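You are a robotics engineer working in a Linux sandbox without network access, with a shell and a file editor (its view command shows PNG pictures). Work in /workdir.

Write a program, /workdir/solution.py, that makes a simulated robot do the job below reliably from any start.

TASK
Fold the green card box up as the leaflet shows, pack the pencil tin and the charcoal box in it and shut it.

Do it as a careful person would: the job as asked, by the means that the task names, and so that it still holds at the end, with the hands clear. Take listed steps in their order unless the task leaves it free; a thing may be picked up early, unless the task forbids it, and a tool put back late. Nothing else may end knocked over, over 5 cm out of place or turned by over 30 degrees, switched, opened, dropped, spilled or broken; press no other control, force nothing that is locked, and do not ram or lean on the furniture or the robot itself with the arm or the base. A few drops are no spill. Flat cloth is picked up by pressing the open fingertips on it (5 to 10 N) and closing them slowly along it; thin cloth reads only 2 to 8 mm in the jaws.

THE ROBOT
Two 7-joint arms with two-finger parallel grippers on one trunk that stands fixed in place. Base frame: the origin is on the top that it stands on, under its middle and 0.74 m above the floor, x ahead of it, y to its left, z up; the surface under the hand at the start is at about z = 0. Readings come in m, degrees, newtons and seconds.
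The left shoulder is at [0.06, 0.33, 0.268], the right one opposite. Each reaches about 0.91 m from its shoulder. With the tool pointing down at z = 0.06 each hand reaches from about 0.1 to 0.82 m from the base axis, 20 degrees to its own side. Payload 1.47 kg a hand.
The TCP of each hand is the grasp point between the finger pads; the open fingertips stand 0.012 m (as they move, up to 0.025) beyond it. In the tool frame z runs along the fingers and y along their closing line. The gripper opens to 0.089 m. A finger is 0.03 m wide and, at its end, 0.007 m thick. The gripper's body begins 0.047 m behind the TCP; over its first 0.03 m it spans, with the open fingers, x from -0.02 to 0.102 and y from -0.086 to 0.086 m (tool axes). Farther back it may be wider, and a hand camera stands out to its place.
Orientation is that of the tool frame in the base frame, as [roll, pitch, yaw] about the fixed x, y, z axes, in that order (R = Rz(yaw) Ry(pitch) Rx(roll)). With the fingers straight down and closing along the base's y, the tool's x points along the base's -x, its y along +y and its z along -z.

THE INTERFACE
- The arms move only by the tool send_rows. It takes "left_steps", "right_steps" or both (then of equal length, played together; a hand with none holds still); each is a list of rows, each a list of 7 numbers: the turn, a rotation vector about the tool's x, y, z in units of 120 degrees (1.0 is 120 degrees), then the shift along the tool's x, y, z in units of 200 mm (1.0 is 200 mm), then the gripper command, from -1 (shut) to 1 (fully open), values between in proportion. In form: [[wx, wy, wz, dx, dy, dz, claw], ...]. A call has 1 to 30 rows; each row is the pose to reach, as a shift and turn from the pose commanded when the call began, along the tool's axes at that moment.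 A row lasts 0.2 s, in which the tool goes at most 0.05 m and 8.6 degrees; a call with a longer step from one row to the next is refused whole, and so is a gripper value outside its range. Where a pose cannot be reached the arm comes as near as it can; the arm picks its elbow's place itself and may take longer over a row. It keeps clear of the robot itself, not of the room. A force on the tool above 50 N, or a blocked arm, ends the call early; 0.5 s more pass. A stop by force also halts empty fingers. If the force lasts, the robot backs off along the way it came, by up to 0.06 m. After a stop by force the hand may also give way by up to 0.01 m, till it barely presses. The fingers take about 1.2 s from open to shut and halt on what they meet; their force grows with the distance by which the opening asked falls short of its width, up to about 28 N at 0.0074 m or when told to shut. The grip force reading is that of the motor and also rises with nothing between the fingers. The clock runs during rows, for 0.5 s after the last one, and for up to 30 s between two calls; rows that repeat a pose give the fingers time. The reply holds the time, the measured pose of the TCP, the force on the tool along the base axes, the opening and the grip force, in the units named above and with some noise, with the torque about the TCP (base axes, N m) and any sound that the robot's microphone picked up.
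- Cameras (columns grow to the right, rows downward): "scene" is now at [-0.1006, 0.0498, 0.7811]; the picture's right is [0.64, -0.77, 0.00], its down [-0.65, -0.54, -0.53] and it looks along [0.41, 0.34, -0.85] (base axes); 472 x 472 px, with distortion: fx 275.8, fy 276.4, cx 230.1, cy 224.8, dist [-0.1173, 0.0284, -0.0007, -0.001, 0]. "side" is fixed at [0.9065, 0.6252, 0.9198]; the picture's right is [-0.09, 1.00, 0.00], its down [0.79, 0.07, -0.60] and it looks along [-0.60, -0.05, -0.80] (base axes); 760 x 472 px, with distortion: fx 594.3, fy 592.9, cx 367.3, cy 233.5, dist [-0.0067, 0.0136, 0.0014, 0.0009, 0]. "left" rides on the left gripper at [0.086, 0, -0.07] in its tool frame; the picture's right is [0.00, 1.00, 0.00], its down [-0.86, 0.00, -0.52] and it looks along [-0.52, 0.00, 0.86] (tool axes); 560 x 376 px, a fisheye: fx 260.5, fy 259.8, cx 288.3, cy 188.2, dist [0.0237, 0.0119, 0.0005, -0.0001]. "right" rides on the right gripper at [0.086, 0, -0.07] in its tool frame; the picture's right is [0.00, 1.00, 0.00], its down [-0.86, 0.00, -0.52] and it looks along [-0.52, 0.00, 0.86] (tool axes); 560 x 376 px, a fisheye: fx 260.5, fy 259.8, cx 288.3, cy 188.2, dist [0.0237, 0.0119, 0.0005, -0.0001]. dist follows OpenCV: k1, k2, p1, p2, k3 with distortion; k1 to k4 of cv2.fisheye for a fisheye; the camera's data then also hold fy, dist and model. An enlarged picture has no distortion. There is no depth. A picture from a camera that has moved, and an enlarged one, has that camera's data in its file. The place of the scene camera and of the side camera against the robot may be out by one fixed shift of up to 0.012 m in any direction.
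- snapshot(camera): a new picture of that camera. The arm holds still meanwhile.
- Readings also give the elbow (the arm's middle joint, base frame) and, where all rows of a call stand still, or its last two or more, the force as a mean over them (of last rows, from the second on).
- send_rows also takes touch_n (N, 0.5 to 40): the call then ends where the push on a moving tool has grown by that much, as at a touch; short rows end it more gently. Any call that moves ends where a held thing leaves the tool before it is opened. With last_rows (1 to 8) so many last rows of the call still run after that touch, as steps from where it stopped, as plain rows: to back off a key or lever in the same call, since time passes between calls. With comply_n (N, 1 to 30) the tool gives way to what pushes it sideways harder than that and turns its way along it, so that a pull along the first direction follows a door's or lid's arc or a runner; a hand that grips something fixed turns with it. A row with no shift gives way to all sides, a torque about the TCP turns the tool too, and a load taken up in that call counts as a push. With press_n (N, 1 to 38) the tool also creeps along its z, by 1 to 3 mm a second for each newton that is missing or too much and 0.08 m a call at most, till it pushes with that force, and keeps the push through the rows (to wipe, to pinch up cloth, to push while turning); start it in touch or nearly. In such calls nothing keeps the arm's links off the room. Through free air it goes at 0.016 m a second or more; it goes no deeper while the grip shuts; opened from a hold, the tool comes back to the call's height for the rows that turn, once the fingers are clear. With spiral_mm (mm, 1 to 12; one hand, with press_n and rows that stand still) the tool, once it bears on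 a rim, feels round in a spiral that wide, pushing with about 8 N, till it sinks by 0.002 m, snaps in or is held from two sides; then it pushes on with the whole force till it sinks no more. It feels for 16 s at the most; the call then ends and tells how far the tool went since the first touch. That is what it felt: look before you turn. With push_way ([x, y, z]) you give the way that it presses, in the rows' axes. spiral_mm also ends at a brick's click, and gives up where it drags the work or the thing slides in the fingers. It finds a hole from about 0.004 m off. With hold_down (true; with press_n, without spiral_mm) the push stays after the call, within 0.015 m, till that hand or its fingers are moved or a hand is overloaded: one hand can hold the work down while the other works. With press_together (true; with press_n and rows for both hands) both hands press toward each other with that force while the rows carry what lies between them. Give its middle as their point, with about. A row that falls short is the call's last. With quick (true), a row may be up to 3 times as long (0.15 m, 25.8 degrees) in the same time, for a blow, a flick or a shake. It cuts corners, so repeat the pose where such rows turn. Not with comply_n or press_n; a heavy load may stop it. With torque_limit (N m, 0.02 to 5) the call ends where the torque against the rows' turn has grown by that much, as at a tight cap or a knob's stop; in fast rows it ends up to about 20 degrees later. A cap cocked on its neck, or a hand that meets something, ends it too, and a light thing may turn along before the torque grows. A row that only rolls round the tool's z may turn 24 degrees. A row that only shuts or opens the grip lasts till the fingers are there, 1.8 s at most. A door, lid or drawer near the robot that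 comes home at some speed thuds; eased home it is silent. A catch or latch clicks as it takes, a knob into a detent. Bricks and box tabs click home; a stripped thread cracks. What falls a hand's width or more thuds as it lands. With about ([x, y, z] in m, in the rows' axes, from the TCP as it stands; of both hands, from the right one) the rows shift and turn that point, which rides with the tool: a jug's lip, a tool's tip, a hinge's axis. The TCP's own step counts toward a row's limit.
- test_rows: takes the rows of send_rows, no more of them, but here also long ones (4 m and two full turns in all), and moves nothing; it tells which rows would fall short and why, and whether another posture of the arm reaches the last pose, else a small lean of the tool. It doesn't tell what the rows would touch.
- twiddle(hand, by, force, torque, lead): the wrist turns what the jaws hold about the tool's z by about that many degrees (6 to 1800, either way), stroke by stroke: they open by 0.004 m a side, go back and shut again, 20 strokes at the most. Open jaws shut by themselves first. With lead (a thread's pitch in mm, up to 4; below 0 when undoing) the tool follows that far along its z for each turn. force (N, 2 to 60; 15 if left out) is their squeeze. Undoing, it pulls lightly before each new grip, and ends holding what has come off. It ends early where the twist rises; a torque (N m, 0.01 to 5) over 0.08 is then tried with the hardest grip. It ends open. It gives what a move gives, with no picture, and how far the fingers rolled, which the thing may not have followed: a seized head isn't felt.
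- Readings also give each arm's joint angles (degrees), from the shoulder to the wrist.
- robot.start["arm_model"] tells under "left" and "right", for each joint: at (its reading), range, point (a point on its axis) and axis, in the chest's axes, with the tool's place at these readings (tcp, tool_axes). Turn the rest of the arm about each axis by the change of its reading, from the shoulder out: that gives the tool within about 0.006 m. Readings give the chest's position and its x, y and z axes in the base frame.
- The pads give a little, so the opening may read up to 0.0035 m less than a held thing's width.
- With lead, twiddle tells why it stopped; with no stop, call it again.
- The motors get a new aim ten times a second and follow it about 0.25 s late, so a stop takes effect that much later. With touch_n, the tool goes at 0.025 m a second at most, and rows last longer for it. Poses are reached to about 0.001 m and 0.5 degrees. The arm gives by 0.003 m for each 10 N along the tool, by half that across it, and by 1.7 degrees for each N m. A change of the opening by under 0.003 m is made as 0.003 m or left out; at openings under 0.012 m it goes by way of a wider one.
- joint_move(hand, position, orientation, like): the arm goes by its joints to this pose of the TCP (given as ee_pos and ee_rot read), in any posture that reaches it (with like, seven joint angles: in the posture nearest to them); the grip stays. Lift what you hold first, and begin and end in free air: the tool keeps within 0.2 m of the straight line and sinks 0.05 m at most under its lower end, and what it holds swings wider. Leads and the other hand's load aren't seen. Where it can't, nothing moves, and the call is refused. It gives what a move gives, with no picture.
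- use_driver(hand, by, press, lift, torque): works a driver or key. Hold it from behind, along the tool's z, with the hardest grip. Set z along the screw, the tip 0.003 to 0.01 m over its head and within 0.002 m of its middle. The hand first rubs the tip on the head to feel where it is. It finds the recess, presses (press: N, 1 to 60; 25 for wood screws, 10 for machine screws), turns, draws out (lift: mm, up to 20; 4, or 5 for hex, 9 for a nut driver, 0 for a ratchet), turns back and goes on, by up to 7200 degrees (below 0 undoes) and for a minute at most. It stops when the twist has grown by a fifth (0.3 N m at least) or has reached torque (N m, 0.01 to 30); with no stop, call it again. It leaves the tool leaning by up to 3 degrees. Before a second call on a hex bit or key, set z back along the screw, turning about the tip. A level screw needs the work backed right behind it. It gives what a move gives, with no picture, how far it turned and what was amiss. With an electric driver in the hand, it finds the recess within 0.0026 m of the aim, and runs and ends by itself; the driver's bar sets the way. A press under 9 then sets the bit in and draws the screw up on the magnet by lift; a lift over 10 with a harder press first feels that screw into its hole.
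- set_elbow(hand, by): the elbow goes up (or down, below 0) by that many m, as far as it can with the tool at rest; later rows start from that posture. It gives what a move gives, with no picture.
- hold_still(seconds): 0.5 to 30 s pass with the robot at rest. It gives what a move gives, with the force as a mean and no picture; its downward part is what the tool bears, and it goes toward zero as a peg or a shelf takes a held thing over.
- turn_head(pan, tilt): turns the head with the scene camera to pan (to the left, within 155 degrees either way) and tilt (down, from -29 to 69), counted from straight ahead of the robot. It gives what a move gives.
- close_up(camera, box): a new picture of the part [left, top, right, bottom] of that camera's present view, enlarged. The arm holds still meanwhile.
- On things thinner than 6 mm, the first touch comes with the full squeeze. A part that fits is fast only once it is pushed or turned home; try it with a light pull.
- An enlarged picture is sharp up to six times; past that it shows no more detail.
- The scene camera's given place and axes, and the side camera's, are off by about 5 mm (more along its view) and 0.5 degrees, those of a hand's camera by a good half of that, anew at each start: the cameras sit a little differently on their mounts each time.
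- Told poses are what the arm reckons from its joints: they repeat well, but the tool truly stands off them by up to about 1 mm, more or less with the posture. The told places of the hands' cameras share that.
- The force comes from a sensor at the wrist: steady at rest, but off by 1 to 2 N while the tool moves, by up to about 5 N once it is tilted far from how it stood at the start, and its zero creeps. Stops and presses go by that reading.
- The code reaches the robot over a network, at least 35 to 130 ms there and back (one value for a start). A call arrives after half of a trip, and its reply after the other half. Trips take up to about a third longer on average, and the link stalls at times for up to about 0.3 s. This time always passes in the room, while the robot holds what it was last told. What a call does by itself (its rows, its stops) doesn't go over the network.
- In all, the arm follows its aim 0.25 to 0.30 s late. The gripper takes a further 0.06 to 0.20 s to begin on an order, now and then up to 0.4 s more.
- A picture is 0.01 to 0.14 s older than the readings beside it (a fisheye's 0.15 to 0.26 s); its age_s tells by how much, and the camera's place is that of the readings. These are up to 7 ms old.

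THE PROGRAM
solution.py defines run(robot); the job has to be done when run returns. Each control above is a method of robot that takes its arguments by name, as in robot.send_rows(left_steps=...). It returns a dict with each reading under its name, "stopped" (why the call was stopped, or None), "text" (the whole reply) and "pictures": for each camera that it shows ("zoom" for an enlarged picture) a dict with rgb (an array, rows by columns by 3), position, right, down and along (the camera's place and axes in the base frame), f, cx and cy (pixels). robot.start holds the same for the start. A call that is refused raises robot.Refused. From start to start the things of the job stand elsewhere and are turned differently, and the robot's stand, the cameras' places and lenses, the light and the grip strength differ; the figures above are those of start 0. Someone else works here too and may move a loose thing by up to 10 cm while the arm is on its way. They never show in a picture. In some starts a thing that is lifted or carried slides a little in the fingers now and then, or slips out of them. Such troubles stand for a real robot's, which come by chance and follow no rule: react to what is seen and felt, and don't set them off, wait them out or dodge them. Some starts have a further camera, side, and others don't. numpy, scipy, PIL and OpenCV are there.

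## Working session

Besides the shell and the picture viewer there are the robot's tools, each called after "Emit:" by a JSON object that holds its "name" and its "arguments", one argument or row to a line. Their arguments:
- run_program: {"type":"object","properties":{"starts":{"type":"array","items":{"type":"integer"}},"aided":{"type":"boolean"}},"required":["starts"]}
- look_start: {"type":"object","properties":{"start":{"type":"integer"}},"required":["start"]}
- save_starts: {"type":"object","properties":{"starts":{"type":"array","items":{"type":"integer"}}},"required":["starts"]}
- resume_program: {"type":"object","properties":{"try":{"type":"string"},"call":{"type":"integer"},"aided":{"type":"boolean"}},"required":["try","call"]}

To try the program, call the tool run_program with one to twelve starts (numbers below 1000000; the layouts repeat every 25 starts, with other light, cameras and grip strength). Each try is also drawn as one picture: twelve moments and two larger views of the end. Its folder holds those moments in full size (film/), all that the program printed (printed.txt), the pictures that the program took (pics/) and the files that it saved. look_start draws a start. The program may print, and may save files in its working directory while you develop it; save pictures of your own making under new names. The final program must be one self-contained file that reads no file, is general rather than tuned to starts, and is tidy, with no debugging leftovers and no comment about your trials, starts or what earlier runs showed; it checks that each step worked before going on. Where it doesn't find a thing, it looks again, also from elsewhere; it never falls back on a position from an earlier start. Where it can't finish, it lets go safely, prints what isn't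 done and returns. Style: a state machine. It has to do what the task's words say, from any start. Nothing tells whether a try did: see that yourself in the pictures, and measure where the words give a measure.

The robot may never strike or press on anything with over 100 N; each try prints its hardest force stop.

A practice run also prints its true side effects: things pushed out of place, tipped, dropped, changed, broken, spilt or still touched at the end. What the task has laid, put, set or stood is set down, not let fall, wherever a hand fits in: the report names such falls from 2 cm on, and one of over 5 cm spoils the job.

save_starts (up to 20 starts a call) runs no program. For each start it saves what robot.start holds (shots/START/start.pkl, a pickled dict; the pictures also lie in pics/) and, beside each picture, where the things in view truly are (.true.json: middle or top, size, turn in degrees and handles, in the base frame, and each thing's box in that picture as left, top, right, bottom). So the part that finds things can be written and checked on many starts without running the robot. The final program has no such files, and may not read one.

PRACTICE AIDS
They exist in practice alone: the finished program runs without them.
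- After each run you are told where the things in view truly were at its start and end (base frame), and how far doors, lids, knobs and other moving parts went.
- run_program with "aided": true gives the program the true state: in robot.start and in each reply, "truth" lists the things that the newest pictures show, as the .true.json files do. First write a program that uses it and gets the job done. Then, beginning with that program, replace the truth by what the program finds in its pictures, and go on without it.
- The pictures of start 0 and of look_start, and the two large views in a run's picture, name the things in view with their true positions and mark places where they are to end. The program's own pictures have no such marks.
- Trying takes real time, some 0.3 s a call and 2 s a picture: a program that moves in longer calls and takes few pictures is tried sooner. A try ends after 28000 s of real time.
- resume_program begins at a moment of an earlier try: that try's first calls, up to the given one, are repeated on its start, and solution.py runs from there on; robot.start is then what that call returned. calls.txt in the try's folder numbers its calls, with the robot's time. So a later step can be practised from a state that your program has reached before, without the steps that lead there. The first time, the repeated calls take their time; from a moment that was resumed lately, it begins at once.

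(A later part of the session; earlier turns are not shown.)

```bash
cd /workdir; sed -n 1,250p src/60_skills.py
```

```text
# ---------------------------------------------------------------------------------- handiwork

HOLD_FORCE, DRAG_FORCE, EAR_FOLD, GRASP_Z = 26, 8, 162, 0.004
FOLDS = {"side": (152, 8, 4.5), "wing": (157, 8, 4.5), "flap": (112, 1, 16)}    # over-fold to, seconds there, hand's tilt


class Hands:
    """What the hands do to the box and to the loose things."""

    def __init__(self, arms, eyes):
        self.arms, self.eyes = arms, eyes
        self.station, self.planned = None, None
        self.holding, self.push_way, self.source = None, None, None
        self.follows = 0.65

    def box(self):
        return self.eyes.box()

    def begin(self, station):
        self.station, self.planned = station, self.box()

    def obstacle(self, room=0.01):
        """A loose thing that is in the way of the step in hand, or None."""
        others = {name: place for name, place in self.eyes.loose().items() if name != self.station.name or len(self.station.route) > 1}
        return next((name for name, place in others.items() if self.station.room_for(name, place[None])[0] < room), None)

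    def approach(self, hand, hover, then, within=FINE, views=4):
        """Takes the hand to hover(), a pose and opening by the box, and corrects it by a fresh look."""
        arms = self.arms
        for slack in (1.0, 0.15, 0.15):
            arms.travel(hand, *hover(), then)
            there = arms.aim[hand]
            self.eyes.look_at_box(within=within if slack == 1 else ROUGH, slack=slack, views=views)
            distance, angle = gap(self.box(), self.planned)
            if distance > 0.012 or angle > 4 or self.obstacle(0.003):
                raise Changed("something has been moved")
            if gap(there, arms.aim[hand])[0] < 0.005:
                return arms.move(hand, hover(), step=0.01)
        return arms.travel(hand, *hover(), then)

    # -- holding the card down

    def holds_for(self, station):
        return self.holding == (station.hands[STEADY], station.poses[0][0].tolist())

    def hold(self, station):
        arms, hand, M = self.arms, station.hands[STEADY], station.poses[0][0]
        if self.holding:
            return

        def at(z):
            return self.box() @ shift(z=z) @ M

        self.approach(hand, lambda: (at(0.09), 0), [at(0.004)], ROUGH)
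        if arms.move(hand, at(0.012), step=0.005, touch_n=6):
            raise Failed("something is in the holding hand's way")
        arms.move(hand, at(0.004), step=0.003)
        fingers = at(0)[:3, 2]
        self.push_way = unit(-UP - 0.35 * unit(fingers * [1, 1, 0]))
        arms.busy, self.holding = hand, (hand, M.tolist())
        force = HOLD_FORCE * min(1, (0.8 / norm((at(0)[:3, 3] - SHOULDER[hand])[:2])) ** 2.5)
        arms.move(hand, pause=10, press_n=force, hold_down=True, push_way=(at(0)[:3, :3].T @ self.push_way).tolist())
        if arms.force(hand)[2] < HOLD_FORCE / 2:
            raise Failed("the holding hand doesn't bear on the card")
        self.eyes.tie(hand)

    def release(self):
        """Tells whether a hand was holding the card down."""
        if not self.holding:
            return False
        arms, hand = self.arms, self.holding[0]
        path = pose(p=np.linspace(0, 0.08, 3)[:, None] * UP - 0.018 * self.push_way) @ arms.pose(hand)
        arms.make_room(hand, path, 0)
        self.eyes.tie(None)
        self.holding, arms.busy, arms.aim[hand] = None, None, arms.pose(hand)
        arms.move(hand, *path, step=0.02)
        arms.arrive(hand, 0.003)
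        return True

    # -- folding

    def land(self, hand, at, then, within=FINE):
        """Sets the fingertips on the table and tells at what height they met it; at(z) is the pose for a height."""
        arms = self.arms
        self.approach(hand, lambda: at(0.085), then, within)
        if arms.move(hand, at(0.025), at(0.007), step=0.005, touch_n=5):
            raise Failed("the fingers came down on something")
        arms.arrive(hand)
        arms.move(hand, at(-0.004), step=0.003, touch_n=1.5)
        height = arms.aim[hand][2, 3] - at(0)[0][2, 3]
        if height > 0.0026:
            raise Failed("the fingers came down on the card")
        return height

    def fold(self, station):
        """Lifts a panel by its edge, folds it well past upright so that the crease takes a set, and lets it spring back."""
        arms, hand, name, need = self.arms, station.hands[WORKING], station.name, station.stage.needs[1]
        goal, seconds, last_tilt = FOLDS[name.split()[-1]]
        crease, outline = PANELS[name][1:]
        first, last = apply(np.linalg.inv(crease), need.points[:2])
        length, crease = apply(np.linalg.inv(crease), outline)[:, 0].max(), crease @ shift(y=first[1])
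        R, slide, width = crease[:3, :3].T @ station.turns[1], last[1] - first[1], need.width
        finger, radius = np.sign(R[0, 1]), (length + CARD) * sin(39) + 0.001

        def at(u, z, v=0.0, tilt=4.5):
            return self.box() @ crease @ tip(ry(tilt) @ R, (u, v, z), width, finger), width

        def lifting(angle):
            return at(length * cos(angle) - 0.0015 * sin(angle) - 0.011, table + (length + CARD) * sin(angle))

        def over(angle):
            return at(radius * cos(angle) + 0.0015 * sin(angle), table + 0.0015 + radius * sin(angle) - 0.0015 * cos(angle),
                      np.interp(angle, [85, 115], [0, slide]), last_tilt)

        def folded():
            u, _, z = apply(np.linalg.inv(self.box() @ crease) @ arms.pose(hand), [tip_offset(arms.width(hand), finger)])[0]
            return np.degrees(np.arctan2(z - table - 0.0015, u) + np.arcsin(0.0015 / np.hypot(u, z)))

        if self.eyes.angles[name] < 45:
            table = self.land(hand, lambda z: at(length + 0.012, z), self.box() @ station.poses[1])
            for top in (30, 39, 39, 39, 39):
                arms.move(hand, at(length + 0.002, table), at(length - 0.0055, table), *map(lifting, np.linspace(0, top, 9)), pause=3)
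                if top > 35 and 2 < arms.force(hand) @ (self.box() @ crease)[:3, 0] < 9:
                    break
                arms.move(hand, at(length + 0.008, table + length * sin(top)), at(length + 0.008, table + 0.0005), pause=1)
            else:
                raise Failed(f"the {name} doesn't come up")
        else:
            table, outside = 0.0007, length * cos(self.eyes.angles[name]) + 0.016
            self.approach(hand, lambda: at(outside, 0.085), self.box() @ station.poses[1])
            arms.move(hand, at(outside, table + radius), step=0.01)
        arms.move(hand, at(0.002, table + radius, tilt=last_tilt), step=0.005, turn=3, pause=1)
        angle = goal
        arms.move(hand, *map(over, np.linspace(90, angle, 9)[1:]), step=0.02, pause=1)
        while folded() < goal - 1 and angle < goal + 20:
            angle += min(8, 1.2 * (goal - folded()))
            arms.move(hand, over(angle), pause=2)
        arms.wait(seconds)
        arms.move(hand, *map(over, np.arange(angle - 15, 114, -15)),
                  *[at(u, z, slide, last_tilt) for u, z in ((0, radius), (0.012, radius), (0.025, 0.085))], step=0.02)

    def ear(self, station):
        """Sweeps an ear round its upright crease with the shut fingers, then sets its side wall upright again."""
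        arms, hand, R = self.arms, station.hands[WORKING], station.turns[1]
        s, end = np.sign(station.stage.needs[1].points[0, :2])

        def at(angle, off=0.0015, z=0.01):
            along, outward = np.array([-s * sin(angle), end * cos(angle), 0]), np.array([s * cos(angle), end * sin(angle), 0])
            corner = np.clip(4 * R.T @ outward, -1, 1) * [0.015, 0.012, 0]
            return self.box() @ tip(R, np.array([s * 0.0865, end * 0.0782, z]) + 0.042 * along + off * outward + R @ corner)

        def beside(x, z):
            return self.box() @ tip(R, (s * (x + (0.015 if abs(R[0, 0]) > 0.5 else 0.012)), end * 0.05, z))

        start = np.clip(self.eyes.angles[station.name] + 3, -25, 55)
        self.approach(hand, lambda: (at(start, 0.022, 0.075), 0), self.box() @ station.poses[1])
        if arms.move(hand, at(start, 0.022), step=0.005, touch_n=5):
            raise Failed("the fingers came down on something")
        arms.move(hand, *map(at, np.linspace(start, 90, 8)), *map(at, np.linspace(90, EAR_FOLD, 8)[1:]))
        arms.wait(5)
        arms.move(hand, *map(at, np.linspace(EAR_FOLD, 70, 6)[1:]), at(70, z=0.075), beside(0.11, 0.075), beside(0.11, 0.035))
        arms.move(hand, beside(0.085, 0.035), step=0.01, pause=1)
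        arms.move(hand, beside(0.11, 0.035), beside(0.11, 0.085), step=0.02)

    def front_wall(self, station):
        """Stands the front wall up, rolls its top and the inner wall over the ears, and presses the tabs into their slots."""
        arms, hand, crease = self.arms, station.hands[WORKING], PANELS["front wall"][1]
        R, length = crease[:3, :3].T @ station.turns[1], 0.1025
        outer = np.sign(R[0, 1])

        def at(u, z, tilt=6.5, width=0.04, finger=outer):
            return self.box() @ crease @ tip(ry(tilt) @ R, (u, 0, z), width, finger), width

        def arc(hinge, radius, angles):
            return [at(hinge + radius * cos(a) - 0.0015 * sin(a), table + (radius + 0.002) * sin(a)) for a in angles]

        def top(angle, depth=0.0):
            return at(-0.002 - 0.021 * sin(angle) + (0.002 - depth) * cos(angle),
                      0.0507 + 0.021 * cos(angle) + (0.002 - depth) * sin(angle), 2)

        def inner(u, z, tilt=0.0, width=0.028):
            return at(u, z, tilt, width, -outer)

        def rolling(angle):
            u, z = -0.0066 - 0.041 * cos(angle) - 0.0005 * sin(angle), 0.0515 - 0.041 * sin(angle) + 0.0005 * cos(angle)
            across = np.array([0.002 - u, z - np.interp(angle, [10, 68], [0.025, 0.0135])])
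            return inner(u, z, heading(across), norm(across))

        if self.eyes.angles["front wall"] < 25:
            table = self.land(hand, lambda z: at(length + 0.012, z), self.box() @ station.poses[1])
            for _ in range(3):
                enter = [at(u, table) for u in (length + 0.002, length - 0.0055, length - 0.011)]
                arms.move(hand, *enter, *arc(0.0525, 0.039, np.linspace(0, 48, 11)), pause=1)
                arms.move(hand, at(length + 0.008, table + 0.029), at(length + 0.008, table + 0.0005), pause=1)
                arms.move(hand, *enter, *arc(0, length - 0.013, np.r_[0, np.linspace(0, 45, 12)]), pause=3)
                if 1 < arms.force(hand) @ (self.box() @ crease)[:3, 0] < 8:
                    break
                arms.move(hand, at(length + 0.008, 0.065), at(length + 0.008, table + 0.0005), pause=1)
            else:
                raise Failed("the front wall doesn't come up")
            arms.move(hand, at(0.03, 0.07), at(0, 0.071), step=0.01, pause=1)
            arms.move(hand, *[top(a, 0.007) for a in np.linspace(0, 75, 13)[1:]])
            arms.wait(8)
            arms.move(hand, *map(top, (60, 30, 0)), at(0.04, 0.085), at(0.08, 0.085), inner(0.055, 0.085, 38, 0.054), pause=1)
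        else:
            self.approach(hand, lambda: inner(0.08, 0.1, 38, 0.054), self.box() @ station.poses[1])
            arms.move(hand, inner(0.055, 0.085, 38, 0.054))
        path = ((0.02, 0.084), (-0.005, 0.082), (-0.027, 0.074), (-0.042, 0.06))
        arms.move(hand, *[inner(u, z, 38, 0.054) for u, z in path], step=0.008, pause=1)
        arms.move(hand, *map(rolling, (10, 25, 40, 55)), step=0.004, turn=4, pause=1)
        arms.move(hand, inner(-0.022, 0.012), inner(-0.0235, 0.0048), step=0.004, pause=1)
        arms.move(hand, inner(-0.006, 0.0075, width=0), pause=3)
        pinched = arms.width(hand)
        arms.move(hand, inner(-0.018, 0.007, width=0.032), pause=1)
        arms.move(hand, inner(-0.018, 0.085, width=0.032), step=0.02)
        if pinched > 0.0125:
            raise Failed("the inner wall doesn't come home")
        arms.move(hand, inner(-0.008, 0.075, width=0), inner(-0.008, 0.06, width=0), pause=1)
        arms.move(hand, inner(-0.008, 0.05, width=0), step=0.003, touch_n=2)
        arms.move(hand, pause=20, press_n=15)
        arms.lift(hand, 0.11)

    def back_wall(self, station):
        """One hand tips the tray, the other reaches under the lid and carries it up and over to set the back wall's crease."""
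        arms, (steady, hand) = self.arms, station.hands
        grip = tip(station.turns[0], (0, FRONT_WALL_Y, 0.03))

        def at(y, z):
            return self.box() @ tip(station.turns[1], (0, y, z))

        self.take_wall(steady, grip, self.box() @ station.poses[0])
        self.approach(hand, lambda: (at(0.36, 0.1), 0), self.box() @ station.poses[1], ROUGH)
        held = arms.aim[steady]
        self.eyes.tie(None)
        arms.move(steady, shift(z=0.002) @ self.box() @ about(rx(12), (0, -0.083, 0)) @ np.linalg.inv(self.box()) @ held, turn=3)
        if arms.move(hand, at(0.36, 0.015), step=0.005, touch_n=5):
            raise Failed("the fingers came down on something")
        arms.move(hand, at(0.268, 0.015), step=0.025, pause=1)
        arms.move(steady, held, turn=3, pause=1)
        path = ((0.268, 0.03), (0.262, 0.055), (0.245, 0.085), (0.22, 0.11), (0.19, 0.13), (0.165, 0.135),
                (0.16, 0.1), (0.145, 0.06), (0.135, 0.03), (0.115, 0.033), (0.1, 0.038), (0.085, 0.04))
        arms.move(hand, *[at(y, z) for y, z in path], step=0.01)
        arms.wait(8)
        arms.move(hand, at(0.13, 0.04), at(0.18, 0.06), at(0.22, 0.08), at(0.26, 0.12), step=0.02)
        self.leave_wall(steady)

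    def lid(self, station):
        """One hand swings the lid over and down; the other backs the box, then tucks the flap in behind the front wall."""
        arms, (steady, hand) = self.arms, station.hands
        wall, lid = self.eyes.angles["back wall"], self.eyes.angles["lid"]
```

```bash
cd /workdir; sed -n 251,470p src/60_skills.py
```

```text
        def face(y, z, tilt):
            return self.box() @ tip(leaning(90, tilt, 180), (0, y, z), x=-0.015)

        def on_lid(wall, lid, along, off=0.008):
            way, out = np.array([0, cos(wall + lid), sin(wall + lid)]), np.array([0, sin(wall + lid), -cos(wall + lid)])
            hinge = np.array([0, 0.0815 + 0.0494 * cos(wall), 0.0015 + 0.0494 * sin(wall)])
            return self.box() @ tip(station.turns[1], hinge + along * way + off * out)

        def swing(*path):
            steps = [q for a, b in zip(path, path[1:]) for q in np.linspace(a, b, 5)[1:]]
            arms.move(hand, *[on_lid(*q) for q in steps], step=0.02, pause=1)

        self.approach(steady, lambda: (face(-0.12, 0.11, 25), 0), self.box() @ station.poses[0])
        if arms.move(steady, face(-0.11, 0.04, 25), step=0.005, touch_n=5):
            raise Failed("the fingers came down on something")
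        arms.busy = steady
        self.approach(hand, lambda: (on_lid(wall - 3, lid - 7, 0.1, 0.03), 0), self.box() @ station.poses[1], ROUGH, views=0)
        arms.move(steady, face(-0.084, 0.04, 25), step=0.01)
        swing((wall - 3, lid - 7, 0.085), (max(wall, 60), max(lid, 22), 0.08), (max(wall, 78), max(lid, 22), 0.075),
              (90, max(lid, 22), 0.07), (90, max(lid, 40), 0.064), (90, 55, 0.06), (90, 65, 0.058), (90, 73, 0.058))
        arms.move(steady, face(-0.1, 0.04, 25), face(-0.1, 0.058, 10), step=0.01)
        arms.move(steady, face(-0.068, 0.058, 10), step=0.003, pause=1)
        swing((90, 73, 0.058), (90, 78, 0.059), (90, 83, 0.06), (90, 88, 0.061), (90, 92, 0.062))
        arms.move(steady, face(-0.11, 0.06, 10), step=0.01)
        swing((90, 92, 0.062), (90, 97, 0.064), (90, 102, 0.066))
        arms.wait(3)
        arms.lift(hand, 0.15, step=0.01)
        arms.lift(steady, 0.13)
        arms.busy = None

    # -- moving the box

    def take_wall(self, hand, grip, then):
        arms = self.arms
        self.approach(hand, lambda: (shift(z=0.06) @ self.box() @ grip, 0.035), then, ROUGH)
        if arms.move(hand, self.box() @ grip, step=0.005, touch_n=4):
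            raise Failed("the fingers came down on the wall")
        arms.busy = hand
        if not 0.0005 < arms.grip(hand, 0) < 0.013:
            raise Failed("the fingers don't hold the wall")
        self.eyes.tie(hand)

    def leave_wall(self, hand):
        self.eyes.tie(None)
        self.arms.busy = None
        self.arms.grip(hand, 0.035)
        self.arms.lift(hand, 0.12)

    def slide(self, route):
        """Takes the box by a wall and slides it along the route, as far as one grip reaches."""
        def reached(choice):
            free = self.arms.room.fit(choice[0], flat(route) @ choice[1], 0.035)[2]
            count = np.argmin(np.r_[free > 0, False])
            return count, min(free[:count].min(initial=1), ENOUGH), self.eyes.knows_camera(choice[0])

        hand, grip = max(itertools.product(HANDS, wall_grips(self.eyes.angles)), key=reached)
        route = route[:reached((hand, grip))[0]]
        if len(route) < 2:
            raise Failed("no grip takes the box along its way")
        self.take_wall(hand, grip, flat(route) @ grip)
        card = apply(flat(route[::2]), card_points(self.eyes.angles, 0.05)).reshape(-1, 3)
        if apart(self.arms.balls(OTHER[hand]), (card, 0.0)) < 0.03:
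            self.arms.give_way(OTHER[hand], (card, 0.0))
        self.arms.make_room(hand, flat(route) @ grip, 0.035)
        self.arms.move(hand, *flat(route[1:]) @ grip, step=0.015, turn=4, pause=1)
        self.leave_wall(hand)
        self.eyes.place = route[-1]

    def nudge(self, goal):
        """Turns the flat blank as the goal lies by pushing its edge, if a hand can, and tells whether one did."""
        arms, room, options = self.arms, self.arms.room, []
        turn, card = wrap(goal[2] - self.eyes.place[2]), card_points(self.eyes.angles, 0.05)
        for (edge, pivot, sign), part in itertools.product(edge_pushes(), (1, 0.5)):
            motion = about(rz(np.linspace(0, part * turn, 5)), pivot)
            places = place_of(self.box() @ motion)
            left = card_room(room, card, rectangle(0.15, 0.15), places)
            for hand, camera in itertools.product(HANDS, range(0, 360, 90) if sign * turn > 0 else []):
                stroke = motion @ edge @ tip(down(camera), (-0.007 if camera % 180 else -0.015, 0, 0))
                poses = self.box() @ np.array([pose(p=-0.012 * edge[:3, 0]) @ stroke[0], *stroke])
                free = min(room.fit(hand, poses, 0)[2].min(), room.on_table(poses[:, :3, 3]).min() - 0.01, left[2:].min() - 0.005, AMPLE)
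                options.append((cramped(free) + norm(places[-1, :2] - goal[:2]) + 0.1 * (part < 1), hand, np.linalg.inv(self.box()) @ poses, motion[-1]))
        cost, hand, stroke, motion = min(options, key=lambda option: option[0])
        if np.isinf(cost):
            return False
        table = self.land(hand, lambda z: (self.box() @ shift(z=z) @ stroke[0], 0), self.box() @ stroke, ROUGH)
        arms.move(hand, *self.box() @ shift(z=table + 0.0003) @ stroke, step=0.005, pause=1)
        arms.lift(hand, 0.12)
        self.eyes.place = place_of(self.box() @ motion)
        self.eyes.look_at_box(slack=4)
        return True

    def drag(self, goal):
        """Draws the flat blank toward the goal with the open fingertips; it follows them only in part."""
        arms, origin = self.arms, self.eyes.place
        for part in (1, 0.6, 0.3):
            wanted = part * (goal - origin) * [1, 1, 0]
            stroke = wanted / self.follows
            spots = apply(self.box(), DRAG_SPOTS) - np.clip(stroke - wanted, -0.04, 0.04) / 2 * (abs(DRAG_SPOTS[:, 1:2]) < 0.11)
            spots = spots[np.minimum(arms.room.on_table(spots), arms.room.on_table(spots + stroke)) > 0.04]
            strokes = np.array([[tip(down(camera), spot + s * stroke, 0.06) for s in (0, 0.5, 1)]
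                                for spot in spots for camera in range(0, 360, 30)])
            free = np.array([arms.room.fit(hand, strokes, 0.06)[2].min(-1) for hand in HANDS]).T
            if free.max() > ENOUGH * (part - 0.3):
                break
        else:
            raise Failed("no hand can draw the blank along its way")
        best, which = np.unravel_index(np.argmax(np.minimum(free, AMPLE)), free.shape)
        hand, start = HANDS[which], strokes[best, 0]
        self.approach(hand, lambda: (shift(z=0.08) @ start, 0.06), strokes[best], ROUGH)
        arms.move(hand, shift(z=0.03) @ start, step=0.02)
        arms.move(hand, shift(z=-0.004) @ start, step=0.004, touch_n=2)
        if arms.aim[hand][2, 3] > start[2, 3] + 0.006:
            raise Failed("the fingers came down on something")
        arms.move(hand, pause=8, press_n=DRAG_FORCE)
        arms.move(hand, pose(p=stroke) @ arms.aim[hand], step=0.005, pause=1, press_n=DRAG_FORCE)
        arms.lift(hand, 0.12)
        self.eyes.place = origin + wanted
        self.eyes.look_at_box(slack=3)
        if norm(stroke) > 0.03:
            self.follows = np.clip(dot(self.eyes.place - origin, stroke) / dot(stroke, stroke), 0.5, 0.9)

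    # -- the loose things

    def grasp_room(self, name, hand, grasps, places):
        """For each place of the thing and each grasp, the room that the hand has."""
        poses = flat(places)[:, None] @ grasps
        centres, radii, free = self.arms.room.fit(hand, poses, ITEMS[name][1] + 0.024)
        return np.minimum(free, apart((centres, radii), (self.eyes.solid_points(name, above=0.008), -0.005)))

    def pick(self, name, hand, grasps):
        """Takes the thing up by one of these grasps (poses in its own frame) and tells by which."""
        arms, eyes, width, planned = self.arms, self.eyes, ITEMS[name][1], self.eyes.items[name]
        grasp = grasps[np.argmax(np.minimum(self.grasp_room(name, hand, grasps, planned[None])[0], ENOUGH))]
        arms.travel(hand, shift(z=0.09) @ flat(planned) @ grasp, 0.08, [flat(planned) @ grasp])
        shots = [eyes.shot(hand)]
        if not eyes.spot_item(name, shots, planned):
            eyes.find_item(name, shots)
            raise Changed(f"the {name} has been moved")
        distance, angle = gap(flat(planned), flat(eyes.items[name]))
        if distance > 0.02 or angle > 15 or self.grasp_room(name, hand, grasp[None], eyes.items[name][None]).max() < 0:
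            raise Changed(f"the {name} has been moved")
        M = flat(eyes.items[name]) @ grasp
        arms.move(hand, (shift(z=0.06) @ M, width + 0.024), step=0.015)
        if arms.move(hand, M, step=0.005, touch_n=4) and arms.aim[hand][2, 3] > M[2, 3] + 0.006:
            raise Failed(f"the fingers came down on the {name}")
        if not -0.005 < arms.grip(hand, 0) - width < 0.003:
            raise Failed(f"the fingers don't hold the {name}")
        arms.loaded, self.source = hand, (name, M)
        eyes.taken.add(name)
        arms.move(hand, shift(z=0.04) @ M, step=0.015)
        return grasp

    def set_down(self, name, M):
        """Lowers the thing in hand to that pose of the hand, and lets go of it once it lies there."""
        arms, hand, width = self.arms, self.arms.loaded, ITEMS[name][1]
        above = arms.aim[hand][2, 3]
        if arms.width(hand) < width - 0.006:
            raise Failed(f"the {name} is no longer in the fingers")
        arms.move(hand, shift(z=-0.008) @ M, step=0.004, touch_n=3)
        if 0.005 < arms.aim[hand][2, 3] - M[2, 3] < 0.03:
            arms.move(hand, pause=15, press_n=8)
        if arms.aim[hand][2, 3] - M[2, 3] > 0.014:
            raise Failed(f"the {name} came down on something")
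        arms.loaded = None
        arms.grip(hand, width + 0.012)
        arms.lift(hand, above + 0.02)
        arms.grip(hand, 0.08)

    def put(self, name, M, place):
        """Sets the thing in hand down on the table at a place; M is the hand's pose there."""
        self.arms.travel(self.arms.loaded, shift(z=0.04) @ M, 0, [M])
        self.set_down(name, M)
        self.eyes.items[name] = place
        self.eyes.taken.discard(name)

    def put_in_box(self, name):
        """Sets the thing in hand down in its place in the box, and looks whether it lies there."""
        hand, eyes = self.arms.loaded, self.eyes

        def at(z):
            return self.box() @ tip(self.station.turns[0], (0, PACKED_Y[name], CARD + GRASP_Z + z), ITEMS[name][1])

        self.approach(hand, lambda: (at(0.07), 0), [at(0)], ROUGH)
        self.set_down(name, at(0))
        eyes.items[name] = place = place_of(self.box() @ shift(y=PACKED_Y[name]))
        shots = [eyes.shot(hand)]
        if not eyes.spot_item(name, shots, place):
            eyes.find_item(name, shots)
        corners = apply(np.linalg.inv(flat(place)) @ flat(eyes.items[name]), rectangle(*ITEMS[name][:2]))
        if (abs(corners).max(0) > (0.088, ITEMS[name][1] / 2 + 0.016, 1)).any():
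            raise Failed(f"the {name} doesn't lie in its place")

    def unload(self):
        """Takes a thing that is still in the fingers back to where it came from; one that is lost counts as loose again."""
        arms, hand, (name, M) = self.arms, self.arms.loaded, self.source
        place = self.eyes.items[name]
        if arms.width(hand) > ITEMS[name][1] - 0.006:
            arms.aim[hand] = arms.pose(hand)
            arms.lift(hand, 0.1)
            return self.put(name, M, place)
        arms.loaded = None
        self.eyes.taken.discard(name)
        self.eyes.items[name] = place_of(arms.pose(hand))
        arms.lift(hand, 0.16)
        arms.grip(hand, 0.08)
        return self.eyes.find_item(name, [self.eyes.shot(hand)])


def item_grasps(name, tilts):
    """Grasps across the thing's width, in its own frame, the plainest first."""
    return np.array([tip(ry(tilt) @ down(camera), (x, 0, GRASP_Z + 0.015 * sin(abs(tilt))), ITEMS[name][1])
                     for tilt in tilts for x in (0, 0.02, -0.02) for camera in (0, 180)])
```

```bash
cd /workdir; cat src/55_eyes.py; cat dev.py
```

```text
# ---------------------------------------------------------------------------------- keeping track

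TABLE_DEPTH = 0.75
ROUGH, FINE = 0.004, 0.0013


def page_points(scale, spacing=0.03):
    return rim(LEAFLET.mean(0) + (LEAFLET - LEAFLET.mean(0)) * scale, spacing)[0]


def item_shape(name):
    length, width, height = ITEMS[name]
    on = [rim(rectangle(length - inset, width - inset, z), spacing)[0]
          for inset, z, spacing in ((0.008, height, 0.014), (0.008, 0.005, 0.035), (0.028, height, 0.01))]
    return np.vstack(on), rim(rectangle(length + 0.026, width + 0.026, height / 2), 0.02)[0]


def card_shape(angles):
    edge = np.nonzero(OUTLINE.cut & (OUTLINE.points[:, 2] == 0))[0][::4]
    beside = OUTLINE.points[edge] + 0.012 * OUTLINE.outward[edge]
    return card_points(angles, 0.08, inset=0.004), beside[(OUTLINE.panel_at(beside) < 0) & (max(angles.values()) < 10)]


def near_edge(shots):
    """A pose on the table's edge behind the robot, with y across the table."""
    def step(lines):
        strips = [[(x, side * y, 0) for x in np.arange(-0.9, 0.9, 0.04) for y in (0.008, 0.025)] for side in (1, -1)]
        table, floor = (sum(shot.evidence("table", apply(flat(lines), strip)) for shot in shots) for strip in strips)
        return (np.maximum(table, 0) * np.maximum(-floor, 0)).sum(-1)

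    lines = np.array([place_of(flat((0, 0, yaw)) @ shift(y=-back)) for yaw in range(-180, 1, 2) for back in np.arange(0.05, 0.5, 0.01)])
    lines = lines[apply(np.linalg.inv(flat(lines)), list(SHOULDER.values()))[..., 1].min(-1) > 0.04]
    scores = in_parts(step, lines, 300)
    return flat(lines[scores > 0.97 * scores.max()].mean(0)) if scores.max() > 8 else None


def table_places(table, step, turns):
    places = np.array([(x, y, 0) for x in np.arange(-0.4, 1, step) for y in np.arange(-1, 1, step)])
    across = coordinates(np.linalg.inv(table), places)[1]
    places = places[(across > 0) & (across < TABLE_DEPTH) & (norm(places) < 1.05)]
    return np.vstack([places + [0, 0, yaw] for yaw in turns])


def find_leaflet(shots, table):
    """The leaflet's place, or None: a white page on the table that faces the robot and has green pictures on it."""
    places = table_places(table, 0.04, range(0, 360, 15))
    places = places[(Room.to_robot(apply(flat(places), page_points(1, 0.1))).min(-1) > 0.03) & (dot(flat(places)[:, :3, 1], places * [1, 1, 0]) > 0)]
    pictures, found = np.vstack([page_points(scale, 0.015) for scale in np.arange(0.1, 0.9, 0.1)]), []
    for place, _ in locate(shots[2:], "leaflet", (page_points(0.94), page_points(1.1)), places, (0.04, 15), 8):
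        place, score = locate(shots, "leaflet", (page_points(0.97), page_points(1.04)), grid(place, (0.04, 6), (0.01, 2)), (0.01, 2))[0]
        if 0.04 < max((shot.evidence("card", apply(flat(place), pictures)) > 0).mean() for shot in shots[2:]) < 0.5:
            found.append((place, score))
    place, score = max(found, key=lambda entry: entry[1], default=(None, 0))
    return place if score > 0.45 else None


class Eyes:
    """What is known of the box and the loose things, and the looks that keep it up to date."""

    def __init__(self, arms):
        self.arms, arms.clutter = arms, self.solid_points
        self.place, self.angles, self.items = None, dict.fromkeys(PANELS, 0.0), {}
        self.mounts, self.covariance = np.zeros(12), np.diag(SPREADS ** 2)
        self.taken, self.tied = set(), None

    def box(self):
        """The box's pose; while a hand holds it, it goes where that hand goes."""
        if not self.tied:
            return flat(self.place)
        hand, position = self.tied
        return flat(self.place + (self.arms.pose(hand)[:3, 3] - position) * [1, 1, 0])

    def tie(self, hand):
        if self.place is not None:
            self.place = place_of(self.box())
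        self.tied = (hand, self.arms.pose(hand)[:3, 3]) if hand else None

    def state(self):
        return np.r_[place_of(self.box()), list(self.angles.values()), self.mounts]

    def knows_camera(self, hand):
        return np.diag(self.covariance)[MOUNT[hand]][3:].max() < 0.0015 ** 2

    def loose(self):
        return {name: place for name, place in self.items.items() if name not in self.taken}

    def solid_points(self, without=None, above=-1.0):
        points = [np.array([[9.0, 0, 0.05]])]
        if self.place is not None:
            points.append(apply(self.box(), card_points(self.angles, 0.03)))
        points += [apply(flat(place), rim(rectangle(*ITEMS[name]), 0.02)[0]) for name, place in self.loose().items() if name != without]
        return np.vstack([part[part[:, 2] > above] for part in points])

    # -- taking pictures

    def screens(self):
        """Balls that cover the robot, its load and the leaflet."""
        sets = [fixed_balls(), *map(self.arms.balls, HANDS)]
        if self.arms.loaded:
            sets.append((apply(self.arms.pose(self.arms.loaded), LOAD), np.full(len(LOAD), LOAD_RADIUS)))
        if self.arms.room:
            page = apply(self.arms.room.leaflet, np.vstack([page_points(scale) for scale in (0.9, 0.7, 0.5, 0.3, 0.1)]))
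            sets.append((page, np.full(len(page), 0.024)))
        return joined(*sets)

    def shot(self, camera):
        shot = Shot(self.arms.call("snapshot", camera=camera)["pictures"][camera], self.screens(), camera if camera in HANDS else None)
        shot.camera = camera_of(shot, np.r_[np.zeros(ANGLES.stop), self.mounts])
        return shot

    def sight(self, M, points, screens):
        """From 0 to 1, how well the camera of a hand at this pose sees the points."""
        camera = M @ HAND_CAMERA
        x, y, z = coordinates(np.linalg.inv(camera), points)
        seen = (abs(np.arctan2(x, z)) < 0.95) & (abs(np.arctan2(y, z)) < 0.66) & ~hidden(camera[:3, 3], points, screens)
        return (seen * np.minimum(1, 0.2 / norm(points - camera[:3, 3])) ** 0.5).mean()

    def glance(self, points):
        """Pictures from the hands that see something of the points from where they are."""
        return [self.shot(hand) for hand in HANDS if self.sight(self.arms.pose(hand), points, self.screens()) > 0.12]

    def view(self, points, earlier=()):
        """Takes a free hand to where its camera sees the points well, and otherwise than in the earlier shots."""
        arms, options, count, random = self.arms, [], 400, self.arms.random
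        middle, size = points.mean(0), norm(points - points.mean(0)).max()
        for hand in (hand for hand in HANDS if hand != arms.busy):
            width, other = arms.opening[hand], arms.balls(OTHER[hand])
            lean = np.maximum(0, random.uniform(-40, 40, count))
            R = rz(heading(middle - SHOULDER[hand])) @ ry(-lean) @ down(random.uniform(-140, 140, count) * cos(2 * lean))
            aims = middle + random.normal(0, 0.05, (count, 3)) * [1, 1, 0]
            distance = random.uniform(0.18, 0.3 + size, (count, 1))
            poses = pose(R, aims - distance * (R @ HAND_CAMERA[:3, 2]) - R @ HAND_CAMERA[:3, 3])
            poses = poses[(poses[:, 2, 3] > 0.1) & (poses[:, 2, 3] < TRAVEL_Z)]
            free = arms.clearance(hand, poses, width, self.solid_points(), other if arms.busy else None)
            for M in poses[(free > MARGINS + 0.005).all(-1)]:
                mine = posture(hand, M, width)[:2]
                worth = self.sight(M, points, joined(fixed_balls(), other, mine)) - 0.3 * (apart(mine, other) < MARGINS[-1])
                worth += 0.2 * (self.knows_camera(hand) or any(shot.hand == hand for shot in earlier))
                worth += 0.005 * min([70] + [gap(shot.told, M @ HAND_CAMERA)[1] for shot in earlier if shot.hand])
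                options.append((worth - 0.004 * rows_between(polar(hand, arms.aim[hand]), polar(hand, M)), hand, M))
        for _, hand, M in sorted(options, key=lambda option: -option[0])[:20:5]:
            try:
                arms.travel(hand, M, arms.opening[hand])
                return self.shot(hand)
            except Cramped:
                continue
        raise Failed("no hand finds a place to look from")

    # -- finding things

    def survey(self):
        """Finds the table's edge, the leaflet and the blank with the head's camera, then looks closely at all things."""
        arms, shots = self.arms, [self.shot(camera) for camera in (*HANDS, "scene")]
        pan, tilt = arms.reading["head pan, tilt"]
        for turn in (35, -35, 70, -70, None):
            table = near_edge(shots[2:])
            leaflet = None if table is None else find_leaflet(shots, table)
            if leaflet is not None:
                break
            if turn is None:
                raise Failed("the table and the leaflet are not to be seen")
            arms.call("turn_head", pan=float(np.clip(pan + turn, -150, 150)), tilt=float(min(tilt, 60)))
            shots.append(self.shot("scene"))
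        arms.room = Room(table, TABLE_DEPTH, flat(leaflet))
        for shot in shots:
            shot.balls = joined(shot.balls, some(self.screens(), len(shot.balls[1])))
        self.place = locate(shots, "card", card_shape(self.angles), table_places(table, 0.04, range(0, 360, 15)), (0.04, 15), 6)[0][0]
        arms.room.covers(apply(self.box(), rectangle(0.27, 0.37)))
        self.spot_items(shots)
        shots += self.look_at_box(within=0.0008, shots=shots[:2])
        for name in ITEMS:
            if name not in self.items:
                self.find_item(name, shots)

    def track(self, shots, worked, slack):
        """Fits the box to the pictures: from where it should be, else from wherever nearby there is green in its shape."""
        def fit_from(state, slack, loose=(), **options):
            doubt = np.zeros(len(SPREADS))
            doubt[PLACE], doubt[ANGLES], doubt[[CREASE[name] for name in loose]] = slack * SPREADS[PLACE], SPREADS[ANGLES], 5
            return Fit(shots, state, self.covariance + np.diag(doubt ** 2), **options)

        state, creases = self.state(), sets_of(worked)[0] if worked else []
        loose = creases[:1] if worked == "front wall" else creases
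        fit = fit_from(state, slack, loose)
        if not fit.sure() or fit.spreads[:2].max() > ROUGH or fit.found.mean() < 0.72:
            places = np.vstack([grid(state[PLACE] + [0, 0, turn], (0.14, 40), (0.02, 10)) for turn in (0, 180)[:1 + (state[ANGLES].max() < 10)]])
            for place, _ in locate(shots, "card", card_shape(self.angles), places, (0.02, 10), 2):
                other = fit_from(np.r_[place, state[PLACE.stop:]], slack + 1, loose)
                fit = other if other.score > fit.score + 8 else fit
        if worked:
            for start in (fit.state, state):
                other = fit_from(swing(shots, start, worked), slack, creases, reaches=(9, 6, 4, 3, 3))
                fit = other if other.score > fit.score + 6 else fit
                if norm(fit.state[:2] - state[:2]) < 0.005:
                    break
        return fit

    def look_at_box(self, worked=None, within=ROUGH, slack=1.0, shots=None, views=4):
        """Finds the box to within that distance, and the angles of the creases that were worked on. Returns its shots.
        Without further views it only makes the best of what the hands see from where they are."""
        for attempt in range(views + 1):
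            points = apply(self.box(), np.vstack([card_points(self.angles, 0.06), card_points(self.angles, 0.008, [worked or "floor"])]))
            shots = shots + [self.view(points, shots)] if attempt else shots or self.glance(points)
            if not shots:
                continue
            fit = self.track(shots, worked, slack)
            if not fit.sure() and attempt and len(shots) > 1 and (last := self.track(shots[-1:], worked, slack)).sure():
                fit, shots = last, shots[-1:]
            if not fit.sure():
                continue
            self.tie(self.tied and self.tied[0])
            self.place = fit.state[PLACE]
            shown = not worked or (fit.spreads[CREASE[worked]] < 2.5 and fit.count(worked)[0] > max(3, fit.count(worked)[1])
                                   and abs(fit.state[CREASE[worked]] - self.angles[worked]) < 15)
            self.angles.update({name: fit.state[CREASE[name]] for name in (sets_of(worked)[0] if worked else [])})
            if fit.spreads[:2].max() < within and fit.spreads[2] < 500 * within and shown or attempt > 2:
                self.mounts, self.covariance = fit.state[ANGLES.stop:], fit.covariance.copy()
                self.covariance[ANGLES] = self.covariance[:, ANGLES] = 0
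                self.spot_items(shots)
                return shots
        if views:
            raise Failed("the box is not to be seen")
        return shots

    def spot_items(self, shots):
        """Takes note of the loose things that these pictures show."""
        for name in ITEMS:
            if name not in self.taken:
                self.spot_item(name, shots, self.items.get(name), 0.72)

    def spot_item(self, name, shots, near=None, least=0.52):
        """Tells whether one of the pictures shows the thing, near that place or anywhere, and takes note of it."""
        room, found = self.arms.room, []
        places = table_places(np.linalg.inv(room.table), 0.02, range(0, 180, 30)) if near is None else grid(near, (0.14, 90), (0.02, 30))
        places = places[(room.to_leaflet(places * [1, 1, 0]) > 0.015) & (room.to_robot(places * [1, 1, 0]) > 0.01)]
        for shot in shots:
            eye = shot.camera[:3, 3]
            if len(steep := places[norm(places[:, :2] - eye[:2]) < 1.6 * eye[2]]):
                place, score = locate([shot], name, item_shape(name), steep, (0.02, 30), 3)[0]
                if score > least:
                    found.append((score - 0.3 * norm(eye - place * [1, 1, 0]), place))
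        if found:
            self.items[name] = max(found, key=lambda entry: entry[0])[1]
            room.covers(apply(flat(self.items[name]), rectangle(*ITEMS[name][:2])))
        return bool(found)

    def find_item(self, name, shots):
        """Looks for a thing all over the table, each time at the nearest part that the pictures haven't shown."""
        room, last = self.arms.room, self.items.get(name, self.place) * [1, 1, 0]
        spots = table_places(np.linalg.inv(room.table), 0.03, [0])
        spots = spots[(room.to_furniture(spots) > 0.03) & (room.to_robot(spots) > 0.02)]
        for _ in range(7):
            if self.spot_item(name, shots):
                return
            shown = sum(shot.evidence("anything", spots) * np.minimum(1, 0.3 / norm(spots - shot.camera[:3, 3])) ** 2 for shot in shots)
            spot = spots[np.argmin(norm(spots - last) + 0.5 * np.minimum(shown, 2))]
            shots = shots + [self.view(spots[norm(spots - spot) < 0.12], shots)]
        raise Failed(f"the {name} is not to be seen")

"""development wrapper: logging, aided eyes, pickles for resuming"""
import sys,os,pickle,time,inspect,traceback
sys.path.insert(0,'/workdir')
import numpy as np, sol
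from sol import *
from geo import boxpose
np.set_printoptions(precision=3,suppress=True,linewidth=250)
TH={}; N=[0]; JOB=[None]; T0=time.time()
NAME={'lid flap':'flap','right lid wing':'right wing','left lid wing':'left wing'}
def note(r):
    for t in r.get('truth') or []: TH[t['name'].replace('green card box ','')]=t
def true_angles(): return {NAME.get(n,n):t['now'] for n,t in TH.items() if 'now' in t}
def true_place():
    c,a=boxpose(TH); y=TH['green card box']['yaw']; a=np.degrees(a)
    return np.array([*c,y+np.clip(wrap(a-y),-.5,.5)])
def pl(t): return np.array([*t['centre'][:2],t['yaw']])
ab=lambda n:''.join(w[0] for w in n.split()).upper()
last={}
def changed():
    out=[]
    for n,v in sorted(true_angles().items()):
        if abs(v-last.get(n,0))>0.9: out.append(f'{ab(n)}={v:.0f}'); last[n]=v
    return ' '.join(out)
def st(p): return f"({p[0]*1000:.0f},{p[1]*1000:.0f},{p[2]:.1f})"
_call=Arms.call
def call(self,control,**k):
    r=_call(self,control,**k); N[0]+=1; note(r)
    fr=[f for f in inspect.stack(0) if f.filename.endswith('sol.py')]
    who=[f for f in fr if f.function not in('call','move','wait','grip','lift','follow','arrive','shot','straighten','glance','<listcomp>')]
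    tag='<'.join(f.function for f in who[:2])+f':{who[0].lineno}' if who else ''
    h=[x for x in HANDS if x+'_steps' in k]; s=f"  {N[0]} t={self.reading['time']:.0f} {control[:4]} {tag}"
    if h: LAST[0]=h[0]
    h=LAST[0]; j=JOB[0]
    if j and j.eyes.place is not None and control in('send_rows','hold_still'):
        Bi=np.linalg.inv(j.eyes.box()); M=self.pose(h); w=self.width(h); t=apply(Bi@M,[tip_offset(w)])[0]*1000
        el=norm(posture(h,M,w)[0]-self.balls(h)[0]).max()*1000
        s+=f" {h[0]} tip={np.round(t,1)} F={np.round(Bi[:3,:3]@self.force(h),1)} w={w*1000:.1f}"+(f" el={el:.0f}" if el>40 else '')
        if self.busy and self.busy!=h: s+=f" O={np.round(Bi[:3,:3]@self.force(self.busy)).astype(int)}"
    if TH: s+=' '+changed()
    for kk in r:
        if 'out of reach' in kk or kk=='heard': s+=f' !!{kk[:30]} {str(r[kk])[:30]}'
    if r.get('stopped') and 'as much as' not in r['stopped']: s+=' STOP '+r['stopped'][11:90]
    print(s); return r
LAST=['left']
Arms.call=call
_shot=Eyes.shot
def shot(self,camera):
    s=_shot(self,camera); s.n=N[0]; return s
Eyes.shot=shot
_track=Eyes.track
def track(self,shots,worked,slack):
    t=time.process_time(); before=(self.state(),self.covariance.copy()); fit=_track(self,shots,worked,slack)
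    pickle.dump(dict(shots=[(s.n,s.picture,s.balls,s.hand) for s in shots],prior=before,worked=worked,slack=slack,truth=dict(TH),fit=fit.state),open(f'trk_{N[0]:03d}_{len(shots)}.pkl','wb'))
    print(f"  {N[0]} trk {''.join((s.hand or 's')[0] for s in shots)} {st(fit.state)} n={fit.found.sum()} f={fit.found.mean():.2f} sd={fit.spreads[:2].max()*1000:.1f},{fit.spreads[2]:.2f}",*[f"{ab(w)}={fit.state[CREASE[w]]:.0f}~{fit.spreads[CREASE[w]]:.1f}{tuple(map(int,fit.count(w)))}" for w in (sol.sets_of(worked)[0][:2] if worked else [])],f"{time.process_time()-t:.0f}s")
    return fit
Eyes.track=track
_look=Eyes.look_at_box
def look(self,*a,**k):
    r=_look(self,*a,**k)
    if TH:
        d=place_of(np.linalg.inv(flat(true_place()))@self.box()); ta=true_angles()
        print(f"  {N[0]} ERR {st(d)}",*[f"{ab(n)}{self.angles[n]-v:+.0f}" for n,v in ta.items() if abs(self.angles[n]-v)>3.5],*[n[0]+st(ierr(self,n)) for n in self.loose() if n in TH and norm(ierr(self,n)[:2])>.005])
    return r
Eyes.look_at_box=look
def ierr(e,n):
    d=place_of(np.linalg.inv(flat(pl(TH[n])))@flat(e.items[n])); d[2]=(d[2]+90)%180-90; return d
_spot=Eyes.spot_item
def spot(self,name,shots,near=None,*a):
    r=_spot(self,name,shots,near,*a)
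    if inspect.stack(0)[1].function!='spot_items':
        pickle.dump(dict(shots=[(s.n,s.picture,s.balls,s.hand,s.camera) for s in shots],name=name,near=near,truth=dict(TH)),open(f'itm_{N[0]:03d}.pkl','wb'))
        print(f"  {N[0]} item {name[0]} {st(self.items[name]) if r else 'none'}",*(['ERR',st(ierr(self,name)),f"z={TH[name]['centre'][2]*1000:.0f} tilt={TH[name].get('tilt')}"] if r and name in TH else []))
    return r
Eyes.spot_item=spot
def dump(job,state):
    a=job.arms; keepers=(a.robot,a.reading); a.robot=None; a.reading={k:v for k,v in a.reading.items() if k!='pictures'}
    pickle.dump((job,state.__name__,N[0],dict(TH)),open(f'job_{N[0]:03d}.pkl','wb')); a.robot,a.reading=keepers
def main(robot,eyes=None,resume=None,until=None,tries=None,hook=None):
    note(robot.start)
    if eyes: sol.Eyes=eyes
    if tries: sol.TRIES=tries
    if resume:
        job,name,N[0],th=pickle.load(open(resume,'rb')); TH.update({**th,**TH}); job.arms.robot=robot; state=getattr(job,name)
    else: job=Job(robot); state=job.survey
    JOB[0]=job
    if hook: state=hook(job) or state
    while state:
        name=state.__name__; S=job.hands.station
        if name=='choose': dump(job,state)
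        elif S and name in('crease','pack','shift_box','clear'):
            print(f"# {N[0]} t={job.arms.reading['time']:.0f} {name} {job.hands.obstacle() or ''} [{S.name}] v{[x.needs[0].points[0].tolist() for x in STAGES[S.name]].index(S.stage.needs[0].points[0].tolist())} by {S.hands[1]} room={S.room*1000:.0f} at {st(place_of(job.eyes.box()))}"+(f" -> {st(S.place)}" if len(S.route)>1 else ''))
        if until and until in job.done: break
        try:
            state=state()
            if name=='check': print('# OK',S.name,round(job.eyes.angles[S.name]),*(['true',round(true_angles().get(S.name,-1))] if TH else []))
        except Failed as f:
            print(f'# TROUBLE at {N[0]} in {name}:',f); state=job.after(f)
        except Exception:
            print('# CRASH',traceback.format_exc()[-900:]); break
    print('# END missing',sum(job.remaining(),[]),f"t={job.arms.reading['time']:.0f} calls={N[0]} wall={time.time()-T0:.0f} cpu={time.process_time():.0f}")
def quiet(robot,**k):
    """full log to a file, only the headlines to the report"""
    import io,contextlib
    with open('log.txt','w',buffering=1) as f, contextlib.redirect_stdout(f): main(robot,**k)
    L=[l.strip() for l in open('log.txt') if l.startswith(('# TROUBLE','# END','# CRASH'))]
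    print('\n'.join(L[-5:]))
```

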